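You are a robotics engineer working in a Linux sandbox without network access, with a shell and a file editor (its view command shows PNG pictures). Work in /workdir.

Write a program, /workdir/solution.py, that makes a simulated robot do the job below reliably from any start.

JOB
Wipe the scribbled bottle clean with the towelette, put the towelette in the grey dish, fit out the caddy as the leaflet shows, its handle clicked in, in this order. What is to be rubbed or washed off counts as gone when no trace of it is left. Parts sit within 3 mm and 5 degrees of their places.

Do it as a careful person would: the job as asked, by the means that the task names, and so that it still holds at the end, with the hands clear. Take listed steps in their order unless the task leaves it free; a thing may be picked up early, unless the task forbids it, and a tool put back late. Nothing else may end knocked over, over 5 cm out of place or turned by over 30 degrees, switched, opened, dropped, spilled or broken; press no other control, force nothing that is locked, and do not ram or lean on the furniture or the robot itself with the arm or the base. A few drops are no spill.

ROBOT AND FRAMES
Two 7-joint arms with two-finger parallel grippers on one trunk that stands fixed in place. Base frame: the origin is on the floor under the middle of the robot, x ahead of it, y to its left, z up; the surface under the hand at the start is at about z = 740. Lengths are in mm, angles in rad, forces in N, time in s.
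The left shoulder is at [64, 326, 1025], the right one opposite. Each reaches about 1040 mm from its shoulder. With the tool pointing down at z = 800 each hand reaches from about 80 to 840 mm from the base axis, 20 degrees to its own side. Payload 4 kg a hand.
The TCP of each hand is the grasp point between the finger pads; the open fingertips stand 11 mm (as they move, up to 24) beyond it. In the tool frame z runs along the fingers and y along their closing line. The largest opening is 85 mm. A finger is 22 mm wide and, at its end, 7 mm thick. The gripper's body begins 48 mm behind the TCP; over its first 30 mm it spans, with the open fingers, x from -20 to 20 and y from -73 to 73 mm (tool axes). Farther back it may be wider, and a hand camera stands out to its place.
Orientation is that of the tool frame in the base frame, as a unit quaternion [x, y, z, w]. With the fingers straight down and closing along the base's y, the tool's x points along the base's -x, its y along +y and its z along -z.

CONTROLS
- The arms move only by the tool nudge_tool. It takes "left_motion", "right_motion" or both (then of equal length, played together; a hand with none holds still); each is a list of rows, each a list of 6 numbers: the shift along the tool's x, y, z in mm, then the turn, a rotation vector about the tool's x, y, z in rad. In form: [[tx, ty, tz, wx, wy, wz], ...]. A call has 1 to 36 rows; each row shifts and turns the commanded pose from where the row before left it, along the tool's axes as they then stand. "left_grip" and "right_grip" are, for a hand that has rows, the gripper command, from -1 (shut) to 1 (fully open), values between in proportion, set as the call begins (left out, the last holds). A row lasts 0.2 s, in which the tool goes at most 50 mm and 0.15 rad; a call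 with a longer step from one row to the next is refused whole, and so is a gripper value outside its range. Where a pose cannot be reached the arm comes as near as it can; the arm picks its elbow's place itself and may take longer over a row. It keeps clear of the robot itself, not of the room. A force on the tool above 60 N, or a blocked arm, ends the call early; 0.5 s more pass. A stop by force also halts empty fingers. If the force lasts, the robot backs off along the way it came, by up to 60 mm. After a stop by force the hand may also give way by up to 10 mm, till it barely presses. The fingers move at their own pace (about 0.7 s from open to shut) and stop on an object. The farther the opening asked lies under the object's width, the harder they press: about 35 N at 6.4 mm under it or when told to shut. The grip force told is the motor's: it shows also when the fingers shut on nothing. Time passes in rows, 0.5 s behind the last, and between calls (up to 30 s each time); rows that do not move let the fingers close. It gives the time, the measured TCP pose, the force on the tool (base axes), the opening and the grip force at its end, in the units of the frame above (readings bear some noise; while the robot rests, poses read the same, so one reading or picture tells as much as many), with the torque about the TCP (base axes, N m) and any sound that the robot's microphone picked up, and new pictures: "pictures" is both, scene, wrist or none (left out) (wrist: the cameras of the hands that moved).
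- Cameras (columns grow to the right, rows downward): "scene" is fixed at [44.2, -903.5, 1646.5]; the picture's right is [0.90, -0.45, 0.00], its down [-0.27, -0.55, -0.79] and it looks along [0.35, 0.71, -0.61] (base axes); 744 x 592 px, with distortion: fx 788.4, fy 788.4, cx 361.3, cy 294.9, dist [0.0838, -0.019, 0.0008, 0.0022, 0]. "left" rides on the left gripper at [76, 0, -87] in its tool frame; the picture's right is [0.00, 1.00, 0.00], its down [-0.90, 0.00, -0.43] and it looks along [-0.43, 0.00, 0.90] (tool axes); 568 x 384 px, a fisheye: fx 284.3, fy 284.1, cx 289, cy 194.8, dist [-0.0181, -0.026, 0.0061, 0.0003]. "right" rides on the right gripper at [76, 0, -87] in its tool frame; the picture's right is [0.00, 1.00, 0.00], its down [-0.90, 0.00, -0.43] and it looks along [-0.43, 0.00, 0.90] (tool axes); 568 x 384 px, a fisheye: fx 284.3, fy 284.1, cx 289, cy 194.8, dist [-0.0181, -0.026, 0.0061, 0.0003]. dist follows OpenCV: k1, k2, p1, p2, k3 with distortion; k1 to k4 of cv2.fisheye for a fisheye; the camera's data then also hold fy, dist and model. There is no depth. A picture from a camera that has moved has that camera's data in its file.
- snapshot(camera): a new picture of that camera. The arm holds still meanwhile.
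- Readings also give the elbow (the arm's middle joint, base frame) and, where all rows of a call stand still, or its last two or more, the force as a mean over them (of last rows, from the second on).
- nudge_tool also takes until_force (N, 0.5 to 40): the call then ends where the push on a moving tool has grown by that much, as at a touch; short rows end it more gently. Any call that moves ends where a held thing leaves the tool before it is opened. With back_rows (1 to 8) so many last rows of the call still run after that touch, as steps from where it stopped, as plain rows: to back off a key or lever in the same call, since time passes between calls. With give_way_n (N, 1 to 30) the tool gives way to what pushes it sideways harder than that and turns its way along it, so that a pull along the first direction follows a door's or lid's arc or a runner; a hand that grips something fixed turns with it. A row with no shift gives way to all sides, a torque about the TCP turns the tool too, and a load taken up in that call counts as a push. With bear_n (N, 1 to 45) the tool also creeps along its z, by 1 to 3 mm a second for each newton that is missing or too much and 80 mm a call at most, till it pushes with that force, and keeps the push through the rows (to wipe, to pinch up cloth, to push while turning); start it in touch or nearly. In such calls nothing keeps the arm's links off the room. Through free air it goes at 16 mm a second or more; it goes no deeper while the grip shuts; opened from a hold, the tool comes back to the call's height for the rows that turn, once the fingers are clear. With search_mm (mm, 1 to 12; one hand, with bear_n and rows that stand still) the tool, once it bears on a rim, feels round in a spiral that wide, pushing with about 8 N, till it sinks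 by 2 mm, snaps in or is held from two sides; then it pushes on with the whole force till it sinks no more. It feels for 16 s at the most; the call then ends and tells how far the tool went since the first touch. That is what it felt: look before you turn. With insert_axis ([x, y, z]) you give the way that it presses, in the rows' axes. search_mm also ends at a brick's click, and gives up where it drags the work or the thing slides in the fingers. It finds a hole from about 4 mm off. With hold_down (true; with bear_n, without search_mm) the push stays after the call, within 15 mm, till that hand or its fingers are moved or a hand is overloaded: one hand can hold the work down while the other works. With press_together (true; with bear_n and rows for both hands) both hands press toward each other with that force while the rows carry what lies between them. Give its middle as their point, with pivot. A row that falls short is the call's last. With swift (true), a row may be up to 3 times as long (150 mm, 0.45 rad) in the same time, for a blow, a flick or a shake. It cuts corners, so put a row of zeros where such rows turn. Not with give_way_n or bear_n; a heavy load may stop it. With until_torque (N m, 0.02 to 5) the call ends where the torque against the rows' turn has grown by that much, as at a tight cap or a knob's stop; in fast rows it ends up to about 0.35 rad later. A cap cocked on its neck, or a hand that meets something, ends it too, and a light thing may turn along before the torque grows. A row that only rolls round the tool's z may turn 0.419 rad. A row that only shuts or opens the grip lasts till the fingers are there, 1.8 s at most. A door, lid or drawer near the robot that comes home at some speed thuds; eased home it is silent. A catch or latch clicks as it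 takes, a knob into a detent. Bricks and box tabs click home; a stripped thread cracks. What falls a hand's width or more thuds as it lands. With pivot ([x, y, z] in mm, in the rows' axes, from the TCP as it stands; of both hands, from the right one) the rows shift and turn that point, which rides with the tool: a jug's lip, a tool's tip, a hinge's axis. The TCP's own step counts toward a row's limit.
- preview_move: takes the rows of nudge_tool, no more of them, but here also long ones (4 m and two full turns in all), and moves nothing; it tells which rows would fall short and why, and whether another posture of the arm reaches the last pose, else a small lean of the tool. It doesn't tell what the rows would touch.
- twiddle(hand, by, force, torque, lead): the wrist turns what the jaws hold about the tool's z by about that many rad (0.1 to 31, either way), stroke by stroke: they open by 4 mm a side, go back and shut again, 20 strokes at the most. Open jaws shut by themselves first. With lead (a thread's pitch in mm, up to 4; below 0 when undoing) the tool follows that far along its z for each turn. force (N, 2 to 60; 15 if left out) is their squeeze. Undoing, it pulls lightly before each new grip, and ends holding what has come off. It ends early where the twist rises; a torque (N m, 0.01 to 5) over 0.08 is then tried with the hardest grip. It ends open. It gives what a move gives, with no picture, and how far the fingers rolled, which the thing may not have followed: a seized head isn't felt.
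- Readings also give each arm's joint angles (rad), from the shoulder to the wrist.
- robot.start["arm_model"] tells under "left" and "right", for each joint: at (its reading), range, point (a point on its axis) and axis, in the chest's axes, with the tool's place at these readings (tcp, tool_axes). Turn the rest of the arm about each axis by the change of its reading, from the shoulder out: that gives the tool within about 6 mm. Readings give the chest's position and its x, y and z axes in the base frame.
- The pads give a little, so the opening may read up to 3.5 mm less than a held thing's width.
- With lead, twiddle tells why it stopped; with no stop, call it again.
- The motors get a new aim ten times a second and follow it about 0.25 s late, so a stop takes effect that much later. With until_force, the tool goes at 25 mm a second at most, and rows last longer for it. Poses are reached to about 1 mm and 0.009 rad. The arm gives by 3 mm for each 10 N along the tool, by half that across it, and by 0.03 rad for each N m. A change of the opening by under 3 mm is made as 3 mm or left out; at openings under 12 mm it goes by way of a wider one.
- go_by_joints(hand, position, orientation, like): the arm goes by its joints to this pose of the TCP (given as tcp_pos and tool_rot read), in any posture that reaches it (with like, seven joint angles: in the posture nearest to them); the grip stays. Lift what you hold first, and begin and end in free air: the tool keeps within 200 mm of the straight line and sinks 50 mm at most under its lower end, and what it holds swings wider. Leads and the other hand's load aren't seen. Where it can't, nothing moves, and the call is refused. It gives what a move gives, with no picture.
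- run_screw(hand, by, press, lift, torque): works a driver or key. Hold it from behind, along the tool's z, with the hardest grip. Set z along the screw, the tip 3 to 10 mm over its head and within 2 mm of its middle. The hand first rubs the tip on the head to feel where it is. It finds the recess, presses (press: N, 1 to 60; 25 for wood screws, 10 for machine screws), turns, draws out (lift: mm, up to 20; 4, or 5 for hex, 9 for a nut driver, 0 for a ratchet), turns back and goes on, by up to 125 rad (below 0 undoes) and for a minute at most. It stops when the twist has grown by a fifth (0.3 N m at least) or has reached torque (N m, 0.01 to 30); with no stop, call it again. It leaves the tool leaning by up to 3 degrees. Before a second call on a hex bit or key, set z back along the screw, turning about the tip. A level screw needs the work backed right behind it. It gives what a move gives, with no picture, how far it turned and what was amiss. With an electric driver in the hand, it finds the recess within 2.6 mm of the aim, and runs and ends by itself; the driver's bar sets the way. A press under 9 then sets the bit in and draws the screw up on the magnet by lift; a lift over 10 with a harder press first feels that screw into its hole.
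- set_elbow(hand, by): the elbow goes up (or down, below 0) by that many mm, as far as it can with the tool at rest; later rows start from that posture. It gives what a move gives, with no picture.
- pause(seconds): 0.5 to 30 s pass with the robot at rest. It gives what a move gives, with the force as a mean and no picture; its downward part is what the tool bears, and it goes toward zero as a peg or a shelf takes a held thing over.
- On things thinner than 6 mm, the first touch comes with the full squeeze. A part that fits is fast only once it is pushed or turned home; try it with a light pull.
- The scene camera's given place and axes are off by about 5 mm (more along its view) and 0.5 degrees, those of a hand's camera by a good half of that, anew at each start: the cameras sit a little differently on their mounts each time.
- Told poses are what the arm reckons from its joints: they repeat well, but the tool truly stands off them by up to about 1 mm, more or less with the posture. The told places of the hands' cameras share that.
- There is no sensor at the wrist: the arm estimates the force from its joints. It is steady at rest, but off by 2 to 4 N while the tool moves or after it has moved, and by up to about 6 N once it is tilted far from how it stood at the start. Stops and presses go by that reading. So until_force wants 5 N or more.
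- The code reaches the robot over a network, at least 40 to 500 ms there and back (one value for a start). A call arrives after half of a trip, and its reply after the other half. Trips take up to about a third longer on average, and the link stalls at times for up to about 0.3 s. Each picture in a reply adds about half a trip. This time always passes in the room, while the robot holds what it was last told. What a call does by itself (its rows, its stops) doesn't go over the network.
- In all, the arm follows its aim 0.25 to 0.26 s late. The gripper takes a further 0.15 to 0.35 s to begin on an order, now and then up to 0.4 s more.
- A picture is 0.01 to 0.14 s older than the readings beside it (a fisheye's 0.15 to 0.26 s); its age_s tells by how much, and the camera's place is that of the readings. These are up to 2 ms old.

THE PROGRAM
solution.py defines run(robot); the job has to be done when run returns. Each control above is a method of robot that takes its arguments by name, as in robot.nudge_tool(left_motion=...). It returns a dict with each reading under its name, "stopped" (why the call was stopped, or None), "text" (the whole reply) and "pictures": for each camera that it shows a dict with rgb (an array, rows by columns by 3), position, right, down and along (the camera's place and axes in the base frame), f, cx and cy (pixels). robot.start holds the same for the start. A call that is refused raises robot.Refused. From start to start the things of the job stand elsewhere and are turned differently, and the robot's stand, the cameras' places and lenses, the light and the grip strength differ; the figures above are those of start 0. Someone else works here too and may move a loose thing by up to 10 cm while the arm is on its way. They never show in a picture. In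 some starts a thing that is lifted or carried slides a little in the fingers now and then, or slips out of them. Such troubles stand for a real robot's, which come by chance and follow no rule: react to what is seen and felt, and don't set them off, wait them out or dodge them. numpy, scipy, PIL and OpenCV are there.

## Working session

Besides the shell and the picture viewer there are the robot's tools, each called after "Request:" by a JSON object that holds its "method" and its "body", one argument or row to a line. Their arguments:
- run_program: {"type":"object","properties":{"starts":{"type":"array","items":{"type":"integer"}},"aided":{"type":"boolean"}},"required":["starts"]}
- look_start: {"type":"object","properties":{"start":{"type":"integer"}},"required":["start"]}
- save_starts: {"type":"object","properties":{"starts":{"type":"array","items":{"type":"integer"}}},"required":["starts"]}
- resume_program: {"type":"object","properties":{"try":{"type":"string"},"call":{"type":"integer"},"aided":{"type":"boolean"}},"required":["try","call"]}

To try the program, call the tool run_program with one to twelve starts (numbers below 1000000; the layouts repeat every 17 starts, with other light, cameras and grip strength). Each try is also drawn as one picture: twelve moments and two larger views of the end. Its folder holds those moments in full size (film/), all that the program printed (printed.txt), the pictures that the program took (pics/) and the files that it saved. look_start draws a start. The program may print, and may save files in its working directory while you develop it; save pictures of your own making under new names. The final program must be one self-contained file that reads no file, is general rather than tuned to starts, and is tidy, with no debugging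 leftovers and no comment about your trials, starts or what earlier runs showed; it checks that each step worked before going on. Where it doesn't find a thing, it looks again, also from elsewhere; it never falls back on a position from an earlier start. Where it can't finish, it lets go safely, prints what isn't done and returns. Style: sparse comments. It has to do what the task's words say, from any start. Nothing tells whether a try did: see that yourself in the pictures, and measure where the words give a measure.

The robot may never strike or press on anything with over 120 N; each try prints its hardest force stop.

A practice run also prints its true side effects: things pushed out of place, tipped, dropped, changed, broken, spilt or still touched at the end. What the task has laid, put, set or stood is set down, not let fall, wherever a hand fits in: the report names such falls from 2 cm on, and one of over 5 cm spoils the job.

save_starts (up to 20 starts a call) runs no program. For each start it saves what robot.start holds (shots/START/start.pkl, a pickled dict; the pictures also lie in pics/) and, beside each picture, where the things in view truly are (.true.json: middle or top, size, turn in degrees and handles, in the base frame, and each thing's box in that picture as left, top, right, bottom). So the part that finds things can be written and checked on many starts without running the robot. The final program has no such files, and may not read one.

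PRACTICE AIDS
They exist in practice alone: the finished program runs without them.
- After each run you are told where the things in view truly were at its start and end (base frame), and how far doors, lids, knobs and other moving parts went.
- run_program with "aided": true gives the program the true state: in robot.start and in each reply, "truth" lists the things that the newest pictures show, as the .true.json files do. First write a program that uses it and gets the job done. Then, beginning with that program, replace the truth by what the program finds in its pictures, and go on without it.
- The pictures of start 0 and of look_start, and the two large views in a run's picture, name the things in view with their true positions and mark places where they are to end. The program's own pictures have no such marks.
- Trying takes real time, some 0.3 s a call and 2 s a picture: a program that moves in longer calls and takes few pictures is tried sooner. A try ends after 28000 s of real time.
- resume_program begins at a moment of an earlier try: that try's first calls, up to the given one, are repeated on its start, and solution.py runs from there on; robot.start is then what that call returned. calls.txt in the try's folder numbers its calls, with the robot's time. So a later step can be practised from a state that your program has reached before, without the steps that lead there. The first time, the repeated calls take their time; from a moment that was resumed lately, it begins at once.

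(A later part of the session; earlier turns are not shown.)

```bash
cd /workdir/dev && cat src/60_wiping.py src/80_main.py
```

```text
# ---------------------------------------------------------------- wiping

SLOPES = np.radians((30, 38, 46))
STROKE = (32.0, 92.0)
CLOTH_PINCH = 3.0
NOISE_MARKS = 5


def wiper(bottle_pose, x, z, height, spin):
    """The tool pose with the fingertips so high over a point of the bottle's front, leant to follow its curve."""
    face = frame((x, -16 - height, z), (0, 0, -1), unit((-0.009 * x, 1, 0)))
    return bottle_pose @ face @ turn(0, 0, spin) @ shift(0, 0, -tip_reach(CLOTH_PINCH))


class Wiper(Handler):
    """The right hand holds the bottle aslant on the table, and the left hand rubs it with the towelette."""

    def __init__(self, robot):
        super().__init__(robot)
        self.passes = 0
        self.polished = self.clean = self.regrasp = False

    def marked(self, view, pose):
        """The points (x, z) of scribble and of print on the bottle's front, or None if the view does not show it."""
        response, clear = self.sights(self.scribbled, [view])[0].marks(pose)
        if clear[(FACE_Z > STROKE[0]) & (FACE_Z < STROKE[1])].mean() < 0.6:
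            return None
        rows, columns = np.nonzero(ndimage.binary_opening(response > 0.12, np.ones((2, 2))))
        points = np.c_[FACE_X[columns], FACE_Z[rows]]
        return points[points[:, 1] > 26], points[np.abs(points[:, 1] - 18) < 8]

    def find_scribble(self):
        """Turns the model of the bottle so that its front is the marked side."""
        thing, blank = self.scribbled, []
        for face in sorted((np.eye(4), FLIP), key=lambda face: -(thing.pose @ face)[0, 1]):
            pose = thing.pose @ face
            points = carry(pose, [(x, -18, z) for x in (-12, 12) for z in (10, 45, 85)])
            view = self.peek(points, 200, (0.5, 0.75, 1.0), yaw_of(pose) - math.pi / 2)
            self.track(thing)
            for side in (np.eye(4), FLIP):
                marks = self.marked(view, thing.pose @ side)
                if marks and sum(map(len, marks)) > 300:
                    thing.pose, thing.front_known = thing.pose @ side, True
                    return
                blank += [side] if marks else []
        if not blank:
            raise Trouble('the sides of the scribbled bottle cannot be seen')
        thing.pose, thing.front_known = thing.pose @ blank[0] @ FLIP, True

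    def wiping_spin(self, pose, spare=1.0):
        """How the left hand is best turned for a bottle in this pose, and what that costs."""
        best = np.inf, 0.0
        places = [(x, z, height) for x in (-15, 15) for z, height in ((STROKE[0], 0), (STROKE[1], 0), (60, 60))]
        for spin in (0.0, 0.4, -0.4):
            poses = np.array([wiper(pose, *place, spin) for place in (*places, (0, 20, 90), (0, 20, 160))])
            slack = self.left.slack(poses).min()
            if slack > 0.1 * spare:
                room = self.left.room(poses, CLOTH_PINCH, ignore=(self.scribbled, self.towelette), apart=None).min()
                if room > 3 + 9 * spare:
                    best = min(best, (5 * max(0.25 - slack, 0) + abs(spin) + max(30 - room, 0) / 15, spin))
        return best

    def stations(self):
        """Poses for wiping, each with a cost that leaves the holding to the right hand."""
        thing, found = self.scribbled, []
        ignore = thing, self.towelette
        leant = np.array([turn(0, 0, yaw) @ turn(slope - math.pi / 2, 0, 0) @ shift(0, -16, 0)
                          for slope in SLOPES for yaw in np.arange(1.6, 4.4, 0.15)])
        poses = np.concatenate([shift(*spot, TABLE) @ leant for spot, _ in self.free_spots(thing, 400, 25, 30, ignore)])
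        poses = poses[self.left.slack(poses @ wiper(np.eye(4), 0, 60, 0, 0)) > 0.1]
        holding = np.full(len(poses), np.inf)
        for grasp in [grasp for grasp in thing.grasps if grasp.role == WIPE]:
            slack = self.right.slack(poses @ grasp.pose)
            for part in np.array_split(np.flatnonzero(slack > 0.08), 8):
                room = self.right.room(poses[part] @ grasp.pose, grasp.opening, ignore=ignore, apart=None)
                cost = 5 * np.maximum(0.25 - slack[part], 0) + np.maximum(16 - room, 0) / 10 + grasp.cost / 2
                holding[part] = np.minimum(holding[part], np.where(room > 6, cost, np.inf))
        poses, holding = poses[np.isfinite(holding)], holding[np.isfinite(holding)]
        points = carry(poses, thing.balls[:, :3]).reshape(-1, 3)
        free = self.distance(points, np.tile(thing.balls[:, 3], len(poses)), ignore, 0.0)
        free = free.reshape(-1, len(thing.balls)).min(1)
        costs = np.maximum(70 - free, 0) / 25 + np.maximum(130 - self.inside_table(poses[:, :3, 3]), 0) / 80
        costs += self.spoilt(poses[:, :3, 3]) + 4 * (poses[:, 2, 2] - 0.5)
        for k in np.argsort(holding + costs / 2):
            if free[k] > 22 and len(found) < 60:
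                cost = costs[k] + self.wiping_spin(poses[k])[0]
                found += [(poses[k], np.array([[np.inf], [cost / 2]]))] if np.isfinite(cost) else []
        if not found:
            raise NoWay('there is no room for wiping')
        return found

    def wipe(self):
        """One move toward a clean bottle; tells whether it is clean."""
        thing = self.scribbled
        if self.clean:
            return True
        try:
            self.regrasp = self.right.load is thing and (self.regrasp or not self.well_held(0.14))
            if self.regrasp or not thing.front_known and (self.holder(thing) or tilt_of(thing.pose) > 0.1):
                self.stand_up(thing)
                return False
            if not thing.front_known:
                self.find_scribble()
            move = self.plan(thing, self.stations(), 20.0, WIPE)
        except NoWay:
            if self.left.load is self.bundle:
                self.lay_towelette_aside()
            raise
        if move[0] == 'goal' and self.left.load is None:
            self.take_towelette()
        elif self.advance(thing, move):
            self.failed_spots.append(move[3][:2, 3])
            self.prop(move[3])
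            self.rub()
            self.failed_spots.pop()
        return False

    def well_held(self, slew):
        """Whether the bottle has neither slid off its shoulders nor turned by more than so much in the fingers."""
        return not self.right.slid and gap(self.right.grasp, self.right.hold.pose)[1] < slew

    def prop(self, pose):
        """Rests the foot of the bottle on the table, to bear the rubbing."""
        self.hover(self.right, pose, 20.0)
        if self.right.slid or self.lower(self.right, pose, 5) > 12:
            self.regrasp = self.right.wary = True
            raise Trouble('the bottle does not come to rest as it should')
        self.right.busy = True

    def scribble_left(self):
        """Follows the propped bottle, which gives a little in the fingers, and returns the marks on it."""
        hand, thing = self.right, self.scribbled
        hand.insist()
        view = self.observe(hand)
        sights, pose = self.sights(thing, [view]), raised(thing.pose, TABLE - thing.pivot[2, 3])
        foot = frame(carry(pose, (0, 16, 0)), unit(pose[:3, 0] * (1, 1, 0)), UP)
        pose = self.adjust([(sights, pose, foot, PROPPED)], (9, 5, 3, 2))[0]
        marks = self.marked(view, pose)
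        if marks is None or not self.borne_out(sights, pose):
            hand.wary = True
            raise Trouble('the bottle does not lie right for wiping')
        thing.pose, hand.grasp = pose, inverse(pose) @ hand.at
        return marks[0]

    def rub(self):
        """Rubs the whole front, then what is left until no trace shows, and then all of it once more."""
        thing, whole = self.scribbled, True
        marks = self.scribble_left()
        if len(marks) < 80 and not self.passes:
            thing.front_known = False
            raise Trouble('the scribble is not on this side')
        cost, spin = self.wiping_spin(thing.pose, 0.0)
        while not (spare := len(marks) < NOISE_MARKS * (1 + self.passes)) or not self.polished:
            if self.passes == 14:
                raise GiveUp('the scribble does not come off')
            if not np.isfinite(cost) or not self.well_held(0.22):
                raise Trouble('the towelette does not get to the bottle as it lies')
            if whole or spare:
                self.strokes(np.linspace(-13, 13, 5), STROKE, spin)
            else:
                (x0, z0), (x1, z1) = np.percentile(marks, (3, 97), 0) + ((-3, -9), (3, 9))
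                lanes = np.linspace(x0, x1, 2 + round((x1 - x0) / 8)) + (0, 1.5, -1.5)[self.passes % 3]
                ends = np.clip((z0, z1), np.add(STROKE[0], (0, 15)), np.subtract(STROKE[1], (15, 0)))
                self.strokes(np.clip(lanes, -15, 15), ends, spin)
            self.passes, self.polished = self.passes + 1, spare
            marks, whole = self.scribble_left(), False
        self.clean, self.right.busy = True, False

    def strokes(self, lanes, ends, spin):
        """Rubs to and fro along each lane; the rests at the ends let the push even out."""
        hand, pose = self.left, self.scribbled.pose
        away, start = wiper(pose, 0, 20, 90, spin), min(np.mean(ends), 60)
        hand.travel(away)
        hand.insist()
        hand.move(wiper(pose, lanes[0], start, 60, spin), wiper(pose, lanes[0], start, 18, spin), speed=0.4)
        try:
            if not hand.line(wiper(pose, lanes[0], start, -10, spin), until_force=5):
                raise Trouble('the towelette does not meet the bottle')
            for x in lanes:
                height = -16 - carry(inverse(pose) @ hand.aim, (0, 0, tip_reach(CLOTH_PINCH)))[1]
                keys = [wiper(pose, x, z, height, spin) for z in (ends[1], ends[1], ends[0], ends[0], ends[1])]
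                hand.move(*keys, speed=0.3, bear_n=8)
                self.right.insist()
        finally:
            hand.line(hand.aim @ shift(0, 0, -50), away, speed=0.5)
        hand.insist()

    def stand_up(self, thing):
        """One move toward a bottle that stands on the open table."""
        source = self.source(thing)
        for rests in (thing.rests[:1], thing.rests[1:]):
            carried = self.aside(source, rests)
            if carried:
                _, i, j, berth = carried
                self.advance(thing, ('rest', self.hands[i], source.grasps[j], berth.pose, None))
                return
        self.stuck = thing
        raise NoWay(f'there is no way to stand the {thing.name} up')

    def cloth_pose(self, point, yaw, opening, height):
        """The left tool over a point with both fingertips so high, if possible square to the yaw; or None."""
        spins, pitches = np.array(list(itertools.product(np.arange(16) * math.pi / 8, np.arange(-3, 4) * 0.13))).T
        poses = np.array([hanging((*point[:2], TABLE + height), yaw + spin) @ turn(0, pitch, 0)
                          for spin, pitch in zip(spins, pitches)]) @ shift(0, 0, -tip_reach(opening))
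        slack = np.minimum(self.left.slack(poses), self.left.slack(raised(poses, 120)))
        room = self.left.room(raised(poses, 12), opening, ignore=(self.towelette,), apart=None)
        costs = 7 * np.maximum(0.18 - slack, 0) + np.maximum(12 - room, 0) / 5
        costs += 3.5 * np.abs(pitches) + 0.6 * np.abs(np.sin(2 * spins)) + 0.05 * np.abs(np.sin(spins))
        costs[(slack < 0.02) | (room < 2)] = np.inf
        return poses[costs.argmin()] if np.isfinite(costs.min()) else None

    def take_towelette(self):
        """Pinches a fold up in the middle of the towelette."""
        hand, cloth = self.left, self.towelette
        for looked in (False, True):
            tool = self.cloth_pose(cloth.centre, yaw_of(cloth.pose), 50, 7)
            if tool is None:
                raise NoWay('the towelette is out of reach')
            hand.travel(raised(tool, 130), 50.0)
            if not looked:
                middle = self.cloth_heap(cloth.pose, [self.observe(hand)])
                if middle is None:
                    self.doubt(cloth, self.count - 1)
                    raise Trouble('the towelette is not where it was')
                cloth.pose = upright(*middle[:2], TABLE, yaw_of(cloth.pose))
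        hand.move(raised(tool, 20))
        hand.line(tool, speed=0.3, until_force=6)
        hand.send([hand.aim] * 5, bear_n=6)
        hand.send([hand.aim] * 7, 0.0, bear_n=6)
        hand.line(raised(hand.aim, 120), speed=0.6)
        if hand.opening < 0.7:
            self.doubt(cloth, self.count)
            raise Trouble('the towelette was not caught')
        hand.load, hand.pinch, cloth.pose = self.bundle, 0.45 * min(hand.opening, 2.0), None
        hand.grasp = shift(0, 0, 52 + tip_reach(CLOTH_PINCH)) @ DOWN

    def drop_towelette(self, tool, floor):
        """Lowers the towelette to the tool pose, lets go and looks at it."""
        hand = self.left
        hand.move(raised(tool, 40), speed=0.5)
        hand.line(tool, speed=0.3, until_force=8)
        hand.insist()
        hand.load = None
        hand.grip(70.0)
        self.towelette.moved(upright(*tool[:2, 3], floor, yaw_of(tool @ DOWN)), self.count, STANDING)
        hand.move(raised(tool, 140), speed=0.5)

    def lay_towelette_aside(self):
        for spot, _ in self.free_spots(self.towelette):
            tool = self.cloth_pose(spot, 0.0, CLOTH_PINCH, 8)
            if tool is not None:
                self.left.travel(raised(tool, 100))
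                self.drop_towelette(tool, TABLE)
                return

    def put_towelette_away(self):
        """One move toward the towelette in the dish; tells whether it lies there."""
        hand, dish = self.left, self.dish
        if hand.load is None:
            if self.towelette_in_dish():
                return True
            self.take_towelette()
        for looked in (False, True):
            tool = self.cloth_pose(dish.centre, yaw_of(dish.pose), CLOTH_PINCH, 11)
            if tool is None:
                raise NoWay('the dish is out of reach')
            hand.travel(raised(tool, 100 if looked else 170))
            hand.insist()
            if not looked:
                self.observe(hand)
                self.track(dish, 1)
        self.drop_towelette(tool, TABLE + 3)
        return False

    def towelette_in_dish(self):
        """Whether something bright covers the floor of the dish and nothing pale hangs over its rim."""
        dish, cloth = self.dish, self.towelette
        if np.linalg.norm(cloth.centre[:2] - dish.centre[:2]) > 70:
            return False
        view = self.peek(dish.centre, 270, (1.5, 1.3), ignore=(cloth, dish))
        dish.doubted = cloth.doubted = False
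        self.track(dish, 1)
        x, y = np.meshgrid(np.arange(-124, 125, 2.0), np.arange(-102, 103, 2.0))
        points = np.dstack([x, y, np.full(x.shape, 22.0)])
        outside = box_distance(points, column(94.4, 72.2, -50, 90, 14))
        sight = Sight(view, dish, [thing for thing in self.things if thing not in (dish, cloth)])
        rgb, shown = sight.skin(dish.pose, points, UP)
        u, v, _ = view.project(carry(dish.pose, points))
        pale = (View.match[view.code(u, v), PALE] > 0.5) & (coarse(sight.trust, u, v) > 0.5) & (shown > 0)
        spilling = ndimage.binary_opening(pale & (outside > 4) & (outside < 24), np.ones((3, 3))).sum() * 4
        levels = rgb[(outside < -14) & (shown > 0), 1]
        covered = len(levels) and (levels > 1.22 * np.percentile(levels, 20)).mean() > 0.12
        return bool(covered) and spilling < 120


# ---------------------------------------------------------------- the job

class Job(Fitter):
    def persist(self, step, moves):
        """Repeats a step until it tells that it is done, and puts right what goes wrong on the way.

        After many troubles in a row, what is held is put down and taken afresh.
        """
        troubles = 0
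        for _ in range(moves):
            try:
                if troubles:
                    self.recover()
                self.clear_doubts()
                self.clear_way()
                if step():
                    return
                troubles = 0
            except Trouble as trouble:
                print(f'Trying again: {trouble}')
                troubles += 1
                if troubles > 9:
                    break
                for hand in self.hands:
                    hand.astray |= troubles == 6 and hand.load in self.order
        raise GiveUp('it did not work after many tries')

    def look_round(self):
        self.survey()
        self.lay_out()
        return True

    def put_bottle_down(self):
        """Stands the wiped bottle up where it can be taken for the caddy later."""
        thing = self.scribbled
        if self.holder(thing):
            self.stand_up(thing)
        return not self.holder(thing)

    def let_go(self, upright_first):
        """Puts down whatever is held, and takes the hands away."""
        self.recover()
        for hand in self.hands:
            if hand.load is self.bundle:
                self.lay_towelette_aside()
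            elif hand.load in self.bottles and upright_first:
                self.stand_up(hand.load)
            elif hand.load is not None:
                self.unload(hand)
        for hand in self.hands:
            hand.park()

    def work(self):
        steps = [('finding the things', self.look_round, 3),
                 ('wiping the bottle', self.wipe, 40),
                 ('putting the bottle down', self.put_bottle_down, 8),
                 ('putting the towelette in the dish', self.put_towelette_away, 14),
                 ('fitting out the caddy', self.fit_out, 90)]
        for thing in self.order:
            thing.grasps = grasps_of(thing)
        try:
            while steps:
                self.persist(*steps[0][1:])
                steps.pop(0)
        except GiveUp as reason:
            print(f'Not done: {"; ".join(step[0] for step in steps)} ({reason}).')
        else:
            print('The job is done.')
        for attempt in range(4):
            try:
                return self.let_go(attempt == 0)
            except Trouble as trouble:
                print(f'The hands are not clear yet: {trouble}')


def run(robot):
    Job(robot).work()
```

```bash
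cd /workdir/dev && cat src/55_handling.py
```

```text
# ---------------------------------------------------------------- taking and putting

class Handler(Planner):
    """Takes things and sets them down, and gets the hands out of trouble."""

    def observe(self, hand):
        view = self.look(hand)
        for thing in self.things:
            if thing.doubted:
                raise Trouble(f'the {thing.name} is not where it was')
        return view

    def take(self, hand, thing, grasp):
        """Closes the fingers on a thing, which may be in the other hand, and lifts it if it is not."""
        giver, lift = self.holder(thing), self.lift_of(thing)
        back = shift(0, 0, -grasp.run_in)
        grasp.failures += 0.5
        for _ in range(3):
            hand.travel(thing.pose @ grasp.pose @ back, grasp.opening)
            self.observe(hand)
            if giver:
                self.check_grasp(giver)
            elif self.nearly_placed(thing):
                self.gauge([thing], len(self.views_of(thing, 3)))
                self.track(self.caddy, 1)
            else:
                self.track(thing, 4)
            tool = thing.pose @ grasp.pose
            if gap(tool @ back, hand.aim)[0] < 5:
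                break
        grasp.failures += 0.5
        way = run_in(tool, grasp.run_in)
        room = hand.room(way, grasp.opening, ignore=(thing,), apart=0.0 if giver else None).min()
        if room < -0.8 - thing.leeway or hand.slack(way).min() < 0:
            raise Trouble(f'the fingers do not get round the {thing.name}')
        if giver is None:
            hand.claim(way, grasp.opening, (thing,))
        hand.move(tool @ back)
        hand.settle(tool @ back, 1.0, 0.01, 2)
        blocked = hand.line(tool, speed=0.4, until_force=8) and gap(hand.at, tool)[0] > 5
        if not blocked:
            (self.close_gently if thing.soft else self.close_on)(hand, grasp)
        if blocked or abs(hand.opening - grasp.width + 1) > min(9 if thing.soft else 5.5, 0.4 * grasp.width):
            hand.grip(grasp.opening)
            hand.line(hand.aim @ back, speed=0.5)
            if giver is None:
                self.doubt(thing, self.count)
            else:
                giver.astray, giver.wary = giver.wary, True
            raise Trouble(f'the {thing.name} was not met as expected')
        grasp.failures -= 1
        hand.load, hand.hold, hand.grasp = thing, grasp, grasp.pose
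        hand.wary, hand.firm, thing.leeway = thing is self.tube, hand.opening - 7, 0.0
        for group in (self.waiting, self.fitted):
            if thing in group:
                group.remove(thing)
        if giver:
            self.release(giver)
        thing.moved(hand.at @ inverse(hand.grasp), self.count, IN_HAND)
        if giver is None:
            hand.move(raised(hand.aim, lift), speed=0.4)
            thing.pose = hand.at @ inverse(hand.grasp)
        hand.insist()

    def close_on(self, hand, grasp):
        """Fingers that reach for something flat slide along what it lies on as they close."""
        tips = hand_balls(grasp.width)
        under = carry(hand.aim, tips[:, :3]) - np.outer(tips[:, 3] + 2.5, UP)
        free = self.distance(under, np.zeros(len(under)), (*self.bottles, *self.slots), TABLE).min()
        if free < 0 and hand.aim[2, 2] < -0.8:
            hand.send([hand.aim] * 5, bear_n=5)
            hand.send([hand.aim] * 7, 0.0, bear_n=5)
        else:
            hand.grip(0.0)
        if hand.reading('finger_force') < 15:
            hand.send([hand.aim] * 3)
        hand.pinch = 0.45 * hand.opening

    @staticmethod
    def close_gently(hand, grasp):
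        """Closes step by step, only until the grip holds."""
        for width in 1.15 * grasp.width - np.arange(9, 22, 3.2):
            hand.grip(width)
            forces = [hand.reading('finger_force')]
            hand.send([hand.aim] * 3)
            hand.pinch = max(width, 0) + 1.2
            if min(*forces, hand.reading('finger_force')) > 11:
                break

    @staticmethod
    def release(hand):
        if hand.other.load is not hand.load:
            hand.claim(run_in(hand.aim, hand.hold.run_in), hand.hold.opening, (hand.load,))
        hand.load, hand.busy = None, False
        hand.grip(hand.hold.opening)
        if hand.opening < hand.hold.opening - 4:
            hand.send([hand.aim] * 3)
        hand.move(hand.aim @ shift(0, 0, -hand.hold.run_in), speed=0.6)

    def hover(self, hand, place, height, base=None):
        """Brings the load over a place, which may be given in the frame of a base, and returns that place."""
        thing = hand.load
        hand.hold.failures += 1
        pose = place if base is None else base.pose @ place
        for _ in range(3):
            hand.travel(raised(pose, height) @ hand.grasp)
            hand.insist()
            self.observe(hand)
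            if base:
                self.track(base, 1)
                pose = base.pose @ place
            self.check_grasp(hand, hand.wary or hand.slid)
            hand.wary = False
            distance, angle = gap(raised(pose, height), thing.pose)
            if distance < 5 and angle < 0.05:
                break
        tools = np.array([raised(pose, dz) @ hand.grasp for dz in (0, height / 2, height)])
        if hand.slack(tools).min() < -0.03 or hand.room(tools, hand.opening, apart=None).min() < -1:
            raise Trouble(f'the {thing.name} sits badly in the fingers')
        hand.hold.failures -= 1
        hand.claim(tools, hand.hold.opening, (thing,))
        hand.move(tools[-1], speed=0.5)
        return pose

    @staticmethod
    def lower(hand, pose, past, force=6):
        """Lowers the load till it touches, at most so far past a pose. Returns how high over it it then is."""
        hand.line(raised(pose, -past) @ hand.grasp, speed=0.3, until_force=force)
        hand.insist()
        return (hand.at @ inverse(hand.grasp))[2, 3] - pose[2, 3]

    def set_down(self, hand, pose):
        thing = hand.load
        self.failed_spots.append(pose[:2, 3])
        self.hover(hand, pose, TABLE_LIFT + SLIDE)
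        if self.lower(hand, pose, 15) > 12:
            hand.wary = True
            hand.move(raised(hand.aim, 20), speed=0.5)
            raise Trouble(f'something is in the way of the {thing.name}')
        self.failed_spots.pop()
        thing.moved(pose, self.count, STANDING)
        self.release(hand)
        self.observe(hand)
        self.track(thing)

    def pass_on(self, giver, pose, taken):
        thing = giver.load
        giver.travel(pose @ giver.grasp)
        giver.insist()
        giver.busy = True
        self.observe(giver)
        self.check_grasp(giver)
        if gap(thing.pose, pose)[1] > 0.1 and giver.slack((pose @ giver.grasp)[None])[0] > 0:
            giver.travel(pose @ giver.grasp)
            self.observe(giver)
        self.take(giver.other, thing, taken)

    def advance(self, thing, move):
        """Makes a planned move. Returns the hand if it now holds the thing fit for the goal."""
        kind, hand, grasp, pose, taken = move
        if hand.load is None:
            tangled = self.tangled(thing)
            self.take(hand, thing, grasp)
            if tangled:
                self.doubt(self.caddy, self.count)
                return None
        if kind == 'rest':
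            self.set_down(hand, pose)
        elif kind == 'pass':
            self.pass_on(hand, pose, taken)
        return hand if kind == 'goal' else None

    def tangled(self, thing):
        """Whether a thing leans on the caddy, so that moving it may shift the caddy too."""
        local = carry(inverse(self.caddy.pose) @ thing.pose, thing.balls[:, :3])
        return thing.play is LOOSE and self.caddy.distance(local).min() < 25

    def forget_load(self, hand):
        """The load has left the fingers and lies somewhere under them."""
        if hand.load is self.bundle:
            thing, self.towelette.pose = self.towelette, shift(*hand.at[:2, 3], TABLE)
        else:
            thing, hand.load.pose = hand.load, hand.at @ inverse(hand.grasp)
        hand.load = None
        self.doubt(thing, self.count)

    def withdraw(self, hand):
        """Gets a hand out from between things."""
        if np.linalg.norm(hand.force) > 22:
            hand.line(shift(25 * unit(hand.force)) @ hand.at, speed=0.6)
        doubted = [thing for thing in self.things if thing.doubted]
        low = hand.at[2, 3] < TABLE + 200
        if not low or hand.room(hand.at[None], hand.opening, hand.load, hand.grasp, doubted)[0] > 12 and hand.load:
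            return
        ways = [raised(hand.aim, 45)] if hand.load else [hand.aim @ shift(0, 0, -70), raised(hand.aim, 60)]
        for goal in ways:
            if hand.slack(goal[None])[0] > 0 and hand.room(goal[None], hand.opening, ignore=doubted, apart=0.0)[0] > 0:
                hand.line(goal, speed=0.5)
                return

    def recover(self):
        for hand in self.hands:
            hand.busy = False
            if hand.load is not None and not hand.holding():
                self.forget_load(hand)
        for hand in self.hands:
            self.withdraw(hand)
            hand.mind_wrist()
            hand.mind_elbow()
            if hand.load is not None and (hand.astray or hand.load is self.stuck):
                self.stuck = None
                self.unload(hand)
        thing, self.stuck = self.stuck, None
        if thing is not None:
            self.dislodge(thing)

    def dislodge(self, thing):
        """Gets a thing that the fingers cannot get round into the open; failing that, they may brush past."""
        thing.leeway = min(thing.leeway + 1.5, 6.0)
        drag = self.dragging(thing)
        if not drag or thing.leeway > 3:
            self.in_the_way = self.blocker(thing)
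        if drag and not self.in_the_way:
            hand, tool, pull = drag
            back, down = shift(0, 0, -50), (-tool[2, :3]).tolist()
            hand.travel(raised(tool, 8) @ back, 0.0)
            hand.claim(np.array([tool, shift(pull) @ tool]), 0.0, (thing,))
            if hand.line(raised(tool, 8), raised(tool, -10), speed=0.3, until_force=6):
                hand.send([hand.aim] * 3, bear_n=8, insert_axis=down)
                hand.line(shift(pull) @ hand.aim, speed=0.15, bear_n=8, insert_axis=down)
                thing.pose = shift((hand.at - tool)[:3, 3] * (1, 1, 0)) @ thing.pose
            clear = raised(hand.aim, 8 + max(tool[2, 3] - hand.aim[2, 3], 0))
            hand.line(clear, clear @ back, speed=0.5)
            if self.tangled(thing):
                self.doubt(self.caddy, self.count)
        self.doubt(thing, self.count)

    def clear_way(self):
        """Puts aside what keeps the fingers from another thing."""
        thing = self.in_the_way
        if thing is not None:
            aside = self.aside(self.source(thing), thing.rests[:1])
            if aside:
                _, i, j, berth = aside
                self.advance(thing, ('rest', self.hands[i], berth.grasps[j], berth.pose, None))
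            elif self.holder(thing):
                self.unload(self.holder(thing))
            self.in_the_way = None
            self.clear_doubts()

    def unload(self, hand):
        """Lowers whatever is in the fingers onto an open place till it touches, and lets go."""
        thing, pose = hand.load, hand.aim @ inverse(hand.grasp)
        drop = (carry(pose, thing.balls[:, :3])[:, 2] - thing.balls[:, 3]).min() - TABLE
        middle, spots = carry(pose, thing.middle), self.free_spots(thing)

        def descent(tool):
            """How far the arm is free to go down."""
            depths = np.arange(0, tool[2, 3] - TABLE, 5.0)
            poses = np.array([raised(tool, -depth) for depth in depths])
            free = (hand.room(poses, hand.opening, apart=None) > 0) & (hand.slack(poses) > -0.03)
            return depths[np.logical_and.accumulate(free)].max(initial=0)

        for yaw, (spot, _) in itertools.product((0, 0.5, -0.5, 1, -1, 1.6, -1.6), spots):
            goal = upright(*spot, 60 - drop, yaw) @ shift(*-middle[:2], 0) @ hand.aim
            if descent(goal) >= 55:
                with contextlib.suppress(NoWay):
                    hand.travel(goal)
                    break
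        low = raised(hand.aim, -descent(hand.aim) - 5)
        hand.claim(low[None], hand.hold.opening, (thing,))
        hand.line(low, speed=0.4, until_force=6)
        self.forget_load(hand)
        hand.astray = False
        self.release(hand)
```

```bash
cd /workdir/dev && cat src/10_motion.py
```

```text
# ---------------------------------------------------------------- the arms

UPPER_ARM, FOREARM, HAND_LENGTH = 420.8, 314.5, 309.5
FULL_OPENING = 85.3
ROW_MM, ROW_RAD = 47.0, 0.142


def tip_reach(opening):
    """How far the fingertips stand beyond the TCP."""
    return math.sqrt(57.15 ** 2 - (opening / 2 - 5.1) ** 2) - 32.0


def hand_balls(opening):
    """Balls (x, y, z, radius) that fill the gripper, its camera and the wrist."""
    w, tip = opening / 2, tip_reach(opening)
    knuckle = np.array([w + 23, tip - 49])
    crank = np.array([np.interp(opening, (0, 38, 85), v) for v in ((55, 61, 62), (-63, -71, -85))])
    finger = [(x, w + 3.5, tip - 3.5, 3.5) for x in (-7.5, 0, 7.5)]
    finger += [(x, w + 6.5, tip - s, 6.5) for x in (-5, 5) for s in (12, 20, 28, 36)]
    finger += [(x, *(knuckle + t * (crank - knuckle)), 8.5) for x in (-4, 4) for t in (0, .33, .66, 1)]
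    finger += [(x, w + 9 + t * (4 - w), tip - 46 - t * (tip + 38), 8) for x in (-10, 10) for t in (0, .3, .6)]
    finger += [(0, 12, -63, 15), (0, 22, -84, 20), (0, 24, -116, 14), (21, 12, -116, 14), (-21, 12, -116, 14),
               (62, 28, -157, 22)]
    middle = [(82, 0, -99, 20), (52, 0, -116, 11), (62, 0, -157, 22), (-42, 0, -98, 21), (0, 0, -135, 39),
              (0, 0, -172, 41), (0, 0, -212, 41), (0, 0, -255, 46), (0, 0, -305, 55)]
    finger = np.array(finger)
    return np.vstack([finger, finger * (1, -1, 1, 1), middle])


def limb_balls(shoulder, elbow, wrist):
    steps = np.linspace(0, 1, 6)[:-1, None]
    points = np.concatenate([a[..., None, :] + steps * (b - a)[..., None, :]
                             for a, b in ((np.broadcast_to(shoulder, elbow.shape), elbow), (elbow, wrist))], -2)
    return points, np.full(points.shape[-2], 58.0)


def posture(shoulder, poses):
    """Wrist, elbow (raised), reach, wrist bend, wrist roll and the forearm's roll for a stack of tool poses."""
    z = poses[:, :3, 2]
    wrist = poses[:, :3, 3] - HAND_LENGTH * z
    reach = np.linalg.norm(wrist - shoulder, axis=1)
    out = (wrist - shoulder) / reach[:, None]
    span = np.minimum(reach, UPPER_ARM + FOREARM - 0.1)
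    along = (UPPER_ARM ** 2 - FOREARM ** 2 + span ** 2) / (2 * span)
    height = np.sqrt(np.maximum(UPPER_ARM ** 2 - along ** 2, 0))
    elbow = shoulder + along[:, None] * out + height[:, None] * unit(UP - out * out[:, 2:])
    forearm, across = unit(wrist - elbow), unit(np.cross(UP, out))
    fore = np.einsum('ni,nij->nj', forearm, poses[:, :3, :3])
    wring = np.abs(np.arctan2((z * across).sum(1), (z * np.cross(across, forearm)).sum(1)))
    return wrist, elbow, reach, np.arccos(np.clip(fore[:, 2], -1, 1)), np.arctan2(fore[:, 1], fore[:, 0]), wring


def resampled(keys, speed=1.0):
    """One pose a row along a chain of poses, eased in and out."""
    lengths = [max(d / ROW_MM, a / ROW_RAD) for d, a in (gap(A, B) for A, B in zip(keys, keys[1:]))]
    marks = np.concatenate([[0], np.cumsum(lengths)])
    steps = []
    while sum(steps) < marks[-1] or not steps:
        n = len(steps) + 1
        steps = [min(speed, 0.3 * (min(i, n - 1 - i) + 1)) for i in range(n)]
    poses = []
    for s in np.cumsum(steps) * marks[-1] / sum(steps):
        i = min(np.searchsorted(marks, s, side='right') - 1, len(lengths) - 1)
        poses.append(between(keys[i], keys[i + 1], min((s - marks[i]) / max(lengths[i], 1e-9), 1.0)))
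    return poses


def state_of(T):
    """A tool pose as position, yaw and the lean in the yawed frame."""
    lean, yaw = lean_and_yaw(T @ DOWN)
    return np.array([*T[:3, 3], yaw, *carry(turn(0, 0, -yaw), lean)[:2]])


def poses_of(states):
    leans = Rotation.from_rotvec(np.c_[states[:, 4:], np.zeros(len(states))])
    return stacked(Rotation.from_rotvec(states[:, 3:4] * UP) * leans, states[:, :3]) @ DOWN


class Hand:
    """One arm: readings, moves, and the search for free ways."""

    def __init__(self, cell, side):
        self.cell, self.side = cell, side
        start = cell.robot.start
        foot = start['arm_model'][side]['point'][0]
        self.shoulder = np.array(start['chest position']) + (foot[0], foot[1], 0)
        self.sign = 1 if side == 'left' else -1
        self.aim = self.at
        self.load = None
        self.grasp = None
        self.hold = None
        self.pinch = 0.0
        self.firm = 0.0
        self.busy = False
        self.astray = False
        self.wary = False

    def reading(self, name):
        return self.cell.reply[f'{self.side}_{name}']

    @property
    def at(self):
        T = shift(self.reading('tcp_pos'))
        T[:3, :3] = Rotation.from_quat(self.reading('tool_rot')).as_matrix()
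        return T

    @property
    def opening(self):
        return self.reading('opening')

    @property
    def force(self):
        return np.array(self.reading('wrist_force'))

    @property
    def other(self):
        return self.cell.right if self.side == 'left' else self.cell.left

    def bearing(self, point):
        return math.atan2(point[1] - self.shoulder[1], point[0] - self.shoulder[0])

    def send(self, poses, width=None, **options):
        """Runs one row for each pose. Returns why it stopped, if it did."""
        for first in range(0, len(poses), 36):
            rows = []
            for T in poses[first:first + 36]:
                step = inverse(self.aim) @ T
                rows.append([round(float(v), 5) for v in (*step[:3, 3], *rotvec(step))])
                self.aim = T
            order = {f'{self.side}_motion': rows}
            if width is not None:
                order[f'{self.side}_grip'] = float(np.clip(2 * width / FULL_OPENING - 1, -1, 1))
            reply = self.cell.call('nudge_tool', **order, **options)
            why = reply['stopped'] or ('out of reach' in reply['text'] and 'out of reach')
            distance, angle = gap(self.aim, self.at)
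            if why or distance > 2.2 or angle > 0.02:
                self.aim = self.at
            if why:
                return why
        return None

    def line(self, *keys, speed=1.0, **options):
        """Goes straight from pose to pose, slowing down at each."""
        legs = zip((self.aim, *keys), keys)
        return self.send([T for leg in legs for T in resampled(leg, speed)], **options)

    def move(self, *keys, **options):
        why = self.line(*keys, **options)
        if why:
            raise Trouble(f'the {self.side} hand was stopped: {why}')

    def grip(self, width):
        self.send([self.aim], width)

    def settle(self, goal, mm=0.7, rad=0.005, tries=4):
        """Corrects the pose until the reading is that near to the goal."""
        for _ in range(tries):
            distance, angle = gap(self.at, goal)
            if distance <= mm and angle <= rad:
                return
            self.aim = between(self.aim, self.at, 0.5) if distance > 1.2 or angle > 0.009 else self.aim
            self.line(goal)

    def holding(self):
        """Whether the load is still between the fingers."""
        if self.reading('finger_force') < 8:
            self.send([self.aim] * 4)
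        return self.opening > self.pinch

    @property
    def slid(self):
        """Whether the fingers now hold a thinner part of the load than they took."""
        return self.opening < self.firm

    def insist(self):
        if not self.holding():
            raise Trouble(f'the {self.load.name} has slipped out of the {self.side} hand')

    def mind_elbow(self):
        sag = posture(self.shoulder, self.at[None])[1][0, 2] - self.reading('elbow')[2]
        if sag > 50:
            self.cell.call('set_elbow', hand=self.side, by=float(sag))

    def mind_wrist(self):
        """Undoes a wrist that has flipped over or wound itself up."""
        wring, bend = self.reading('joint angles')[4:6]
        if bend < 0 or abs(wring) > 2.7:
            with contextlib.suppress(Trouble):
                self.park()
            self.reset(self.aim if self.parked else self.rest)

    def reset(self, goal):
        """Goes to a pose by the joints, into the posture that the planning assumes."""
        bend, roll = posture(self.shoulder, goal[None])[3:5]
        like = [-self.sign * self.bearing(goal[:3, 3]), 0.3, 0.0, 1.4, 0.0, bend[0], -self.sign * roll[0]]
        self.cell.call('go_by_joints', hand=self.side, position=goal[:3, 3].tolist(),
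                       orientation=Rotation.from_matrix(goal[:3, :3]).as_quat().tolist(),
                       like=[float(v) for v in like])
        self.aim = goal if gap(goal, self.at)[0] < 3 else self.at

    def balls(self, loaded=True):
        """Middles and radii of balls that fill this arm and its load as they stand."""
        T, hand = self.at, self.outline(self.opening, self.load if loaded else None, self.grasp)
        limb, radii = limb_balls(self.shoulder, np.array(self.reading('elbow')), carry(T, (0, 0, -HAND_LENGTH)))
        return np.vstack([carry(T, hand[:, :3]), limb]), np.concatenate([hand[:, 3], radii])

    @staticmethod
    def outline(opening, load=None, grasp=None):
        balls = hand_balls(opening)
        if load is None:
            return balls
        return np.vstack([balls, np.c_[carry(inverse(grasp), load.balls[:, :3]), load.balls[:, 3]]])

    def slack(self, poses):
        """How far each pose is from the arm's limits; below 0 it is beyond them."""
        reach, bend, roll, wring = posture(self.shoulder, poses)[2:]
        return np.min([(729 - reach) / 100, (reach - 290) / 100, 1.97 - bend, bend - 0.3 - 0.13 * wring,
                       2.85 - np.abs(roll), (2.15 - wring) / 2], 0)

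    def swept(self, poses, opening, load=None, grasp=None):
        """Middles and radii of balls that fill this arm and its load at all of the poses."""
        balls = self.outline(opening, load, grasp)
        wrist, elbow = posture(self.shoulder, poses)[:2]
        limb, limb_radii = limb_balls(self.shoulder, elbow, wrist)
        points = np.concatenate([carry(poses, balls[:, :3]), limb[:, 3:]], 1)
        return points.reshape(-1, 3), np.tile(np.concatenate([balls[:, 3], limb_radii[3:]]), len(poses))

    def room(self, poses, opening, load=None, grasp=None, ignore=(), apart=25.0):
        """The free distance round the arm, and its load, at each pose. The other arm counts as so much nearer."""
        balls = self.swept(poses, opening, load, grasp)
        free = np.minimum(self.cell.distance(*balls, (load, self.load, self.other.load, *ignore)), 80.0)
        if apart is not None:
            free = np.minimum(free, ball_gaps(balls, self.other.balls(self.other.load not in (load, *ignore))) - apart)
        return free.reshape(len(poses), -1).min(1)

    def unwound(self, states):
        """The states with their yaws on the branch on which the wrist's roll stays within its range."""
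        states = np.array(states)
        wrist, _, _, _, roll, _ = posture(self.shoulder, poses_of(states))
        level = np.arctan2(*(wrist - self.shoulder).T[1::-1]) + math.pi + roll
        states[:, 3] = level + wrap(states[:, 3] - level)
        return states

    def waypoints(self, a, b, count):
        """States to go by: over both ends at several heights, round them, and scattered along the way."""
        rng = np.random.default_rng(count)
        states = [np.r_[p[:2], z, q[3:]] for p in (a, b) for q in (a, b)
                  for z in (p[2] + 25, *np.arange(min(a[2], b[2]) + 45, 1150, 45)) if z > p[2]]
        states += [np.r_[carry(T, (0, 0, -back)) + dz * UP, p[3:]] for p, T in zip((a, b), poses_of(np.array([a, b])))
                   for back, dz in ((50, 0), (100, 0), (170, 0), (60, 60), (100, 100))]
        states += [p + rng.normal(size=(count // 4, 6)) * (70, 70, 50, 0.3, 0.1, 0.1) for p in (a, b)]
        hub = self.shoulder + (390, -self.sign * 130, 0)
        share, turned, leant, drawn, rise = rng.random((5, count, 1))
        points = a[:3] + share * (b[:3] - a[:3]) + rng.normal(size=(count, 3)) * (90, 90, 0)
        points += drawn ** 3 * (hub - points) + rise ** 3 * (1150 - points[:, 2:]) * UP
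        turns = a[3:] + turned * (b[3:] - a[3:])
        turns[:, 1:] *= np.clip(3 * leant - 1, 0, 1)
        turns[count // 2:] += rng.normal(size=(count - count // 2, 3)) * (0.6, 0.25, 0.25)
        return self.unwound(np.vstack([*states, np.c_[points, turns]]))

    def route(self, start, goal, opening, load=None, grasp=None, apart=25.0):
        """The legs of a short free way within reach, or None. A load gets room to slide down, if there is any."""
        searches = ((38.0, 0.5, (110,)), (14.0, 0.12, (70, 260)), (7.0, 0.06, (90,)))[load is None:]
        ways = (self.way(start, goal, (opening, load, grasp), apart, *search) for search in searches)
        return next(filter(None, ways), None)

    def way(self, start, goal, burden, apart, margin, ramp, counts):
        a, b = self.unwound([state_of(start), state_of(goal)])
        tight = self.room(np.array([start, goal]), *burden, apart=apart) - 1.5
        least = min(0.0, self.slack(np.array([start, goal])).min() - 0.02)

        def passable(poses):
            away = np.linalg.norm(poses[:, None, :3, 3] - (a[:3], b[:3]), axis=-1)
            wanted = np.minimum((tight + np.maximum(0.12 * away, ramp * (away - 25))).min(1), margin)
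            return self.room(poses, *burden, apart=apart) >= wanted

        def leg(p, q):
            n = math.ceil(max(np.linalg.norm(q[:3] - p[:3]) / 16, np.linalg.norm(q[3:] - p[3:]) / 0.09, 1))
            poses = poses_of(np.linspace(p, q, n + 1))
            if self.slack(poses).min() < least or np.abs(np.diff(posture(self.shoulder, poses)[4])).max() > 1:
                return None
            return poses if passable(poses[n // 8::max(n // 4, 1)]).all() and passable(poses).all() else None

        direct = leg(a, np.r_[b[:3], a[3] + wrap(b[3] - a[3]), b[4:]])
        if direct is not None:
            return [direct]
        for count in counts:
            states = self.waypoints(a, b, count)
            states = states[self.slack(poses_of(states)) >= least]
            states = np.vstack([a, b, states[passable(poses_of(states))] if len(states) else states])
            length = np.linalg.norm(states[:, None, :3] - states[:, :3], axis=-1) / ROW_MM
            angle = np.linalg.norm(states[:, None, 3:] - states[:, 3:], axis=-1) / ROW_RAD
            height = np.maximum(states[:, 2] - min(a[2], b[2]), 0) * (burden[1] is not None) / 160
            cost = (np.maximum(length, angle) + 0.3 * length) * (1 + height + height[:, None]) + 1.5
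            legs, rooms = {}, self.room(poses_of(states), *burden, apart=apart)
            while len(legs) < 3 * count:
                total, before = dijkstra(cost, indices=0, return_predecessors=True)
                chain = [1]
                if not np.isfinite(total[chain[0]]):
                    break
                while chain[0]:
                    chain.insert(0, before[chain[0]])
                steps = list(zip(chain, chain[1:]))
                for i, j in sorted(steps, key=lambda step: rooms[list(step)].min()):
                    if (i, j) not in legs:
                        legs[i, j] = leg(states[i], states[j])
                    if legs[i, j] is None:
                        cost[i, j] = cost[j, i] = 0
                        break
                else:
                    return [legs[step] for step in steps]
        return None

    def travel(self, goal, width=None):
        """Goes to a pose along a free way; the other arm makes room unless it is at work."""
        self.mind_wrist()
        burden = max(self.opening, width or 0), self.load, self.grasp
        apart = 0.0 if self.other.busy else 25.0
        can_yield = not (self.other.busy or self.other.parked)
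        cramped = self.room(goal[None], *burden)[0] < min(14, self.room(goal[None], *burden, apart=None)[0])
        way = None if cramped and can_yield else self.route(self.aim, goal, *burden, apart)
        if way is None and can_yield:
            self.other.park()
            way = self.route(self.aim, goal, *burden, apart)
        if way is None:
            raise NoWay(f'no free way for the {self.side} hand')
        self.follow(way, width)

    def claim(self, poses, opening, ignore):
        """Has the other arm make room if it is in the way of these poses."""
        free = [self.room(poses, opening, ignore=ignore, apart=apart).min() for apart in (20.0, None)]
        if free[0] < min(free[1], 0):
            self.other.park()

    def follow(self, way, width=None):
        why = self.send([T for leg in way for T in resampled(leg)], width)
        if why:
            raise Trouble(f'the {self.side} hand was stopped: {why}')

    @property
    def rest(self):
        return hanging(self.shoulder + (370, self.sign * 130, 45), -self.sign * 1.6)

    @property
    def parked(self):
        return np.linalg.norm(self.at[:3, 3] - self.rest[:3, 3]) < 30

    def park(self):
        if self.parked:
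            return
        point = self.rest[:3, 3]
        roll = posture(self.shoulder, self.aim[None])[4][0]
        goals = [hanging(point, self.bearing(point) + math.pi + float(np.clip(roll, -2, 2)))]
        if self.load is not None:
            goals.insert(0, shift(point - self.aim[:3, 3]) @ self.aim)
        for goal in goals:
            way = self.slack(goal[None])[0] > 0 and self.route(self.aim, goal, self.opening, self.load, self.grasp)
            if way:
                return self.follow(way)
        raise NoWay(f'the {self.side} hand cannot get out of the way')
```

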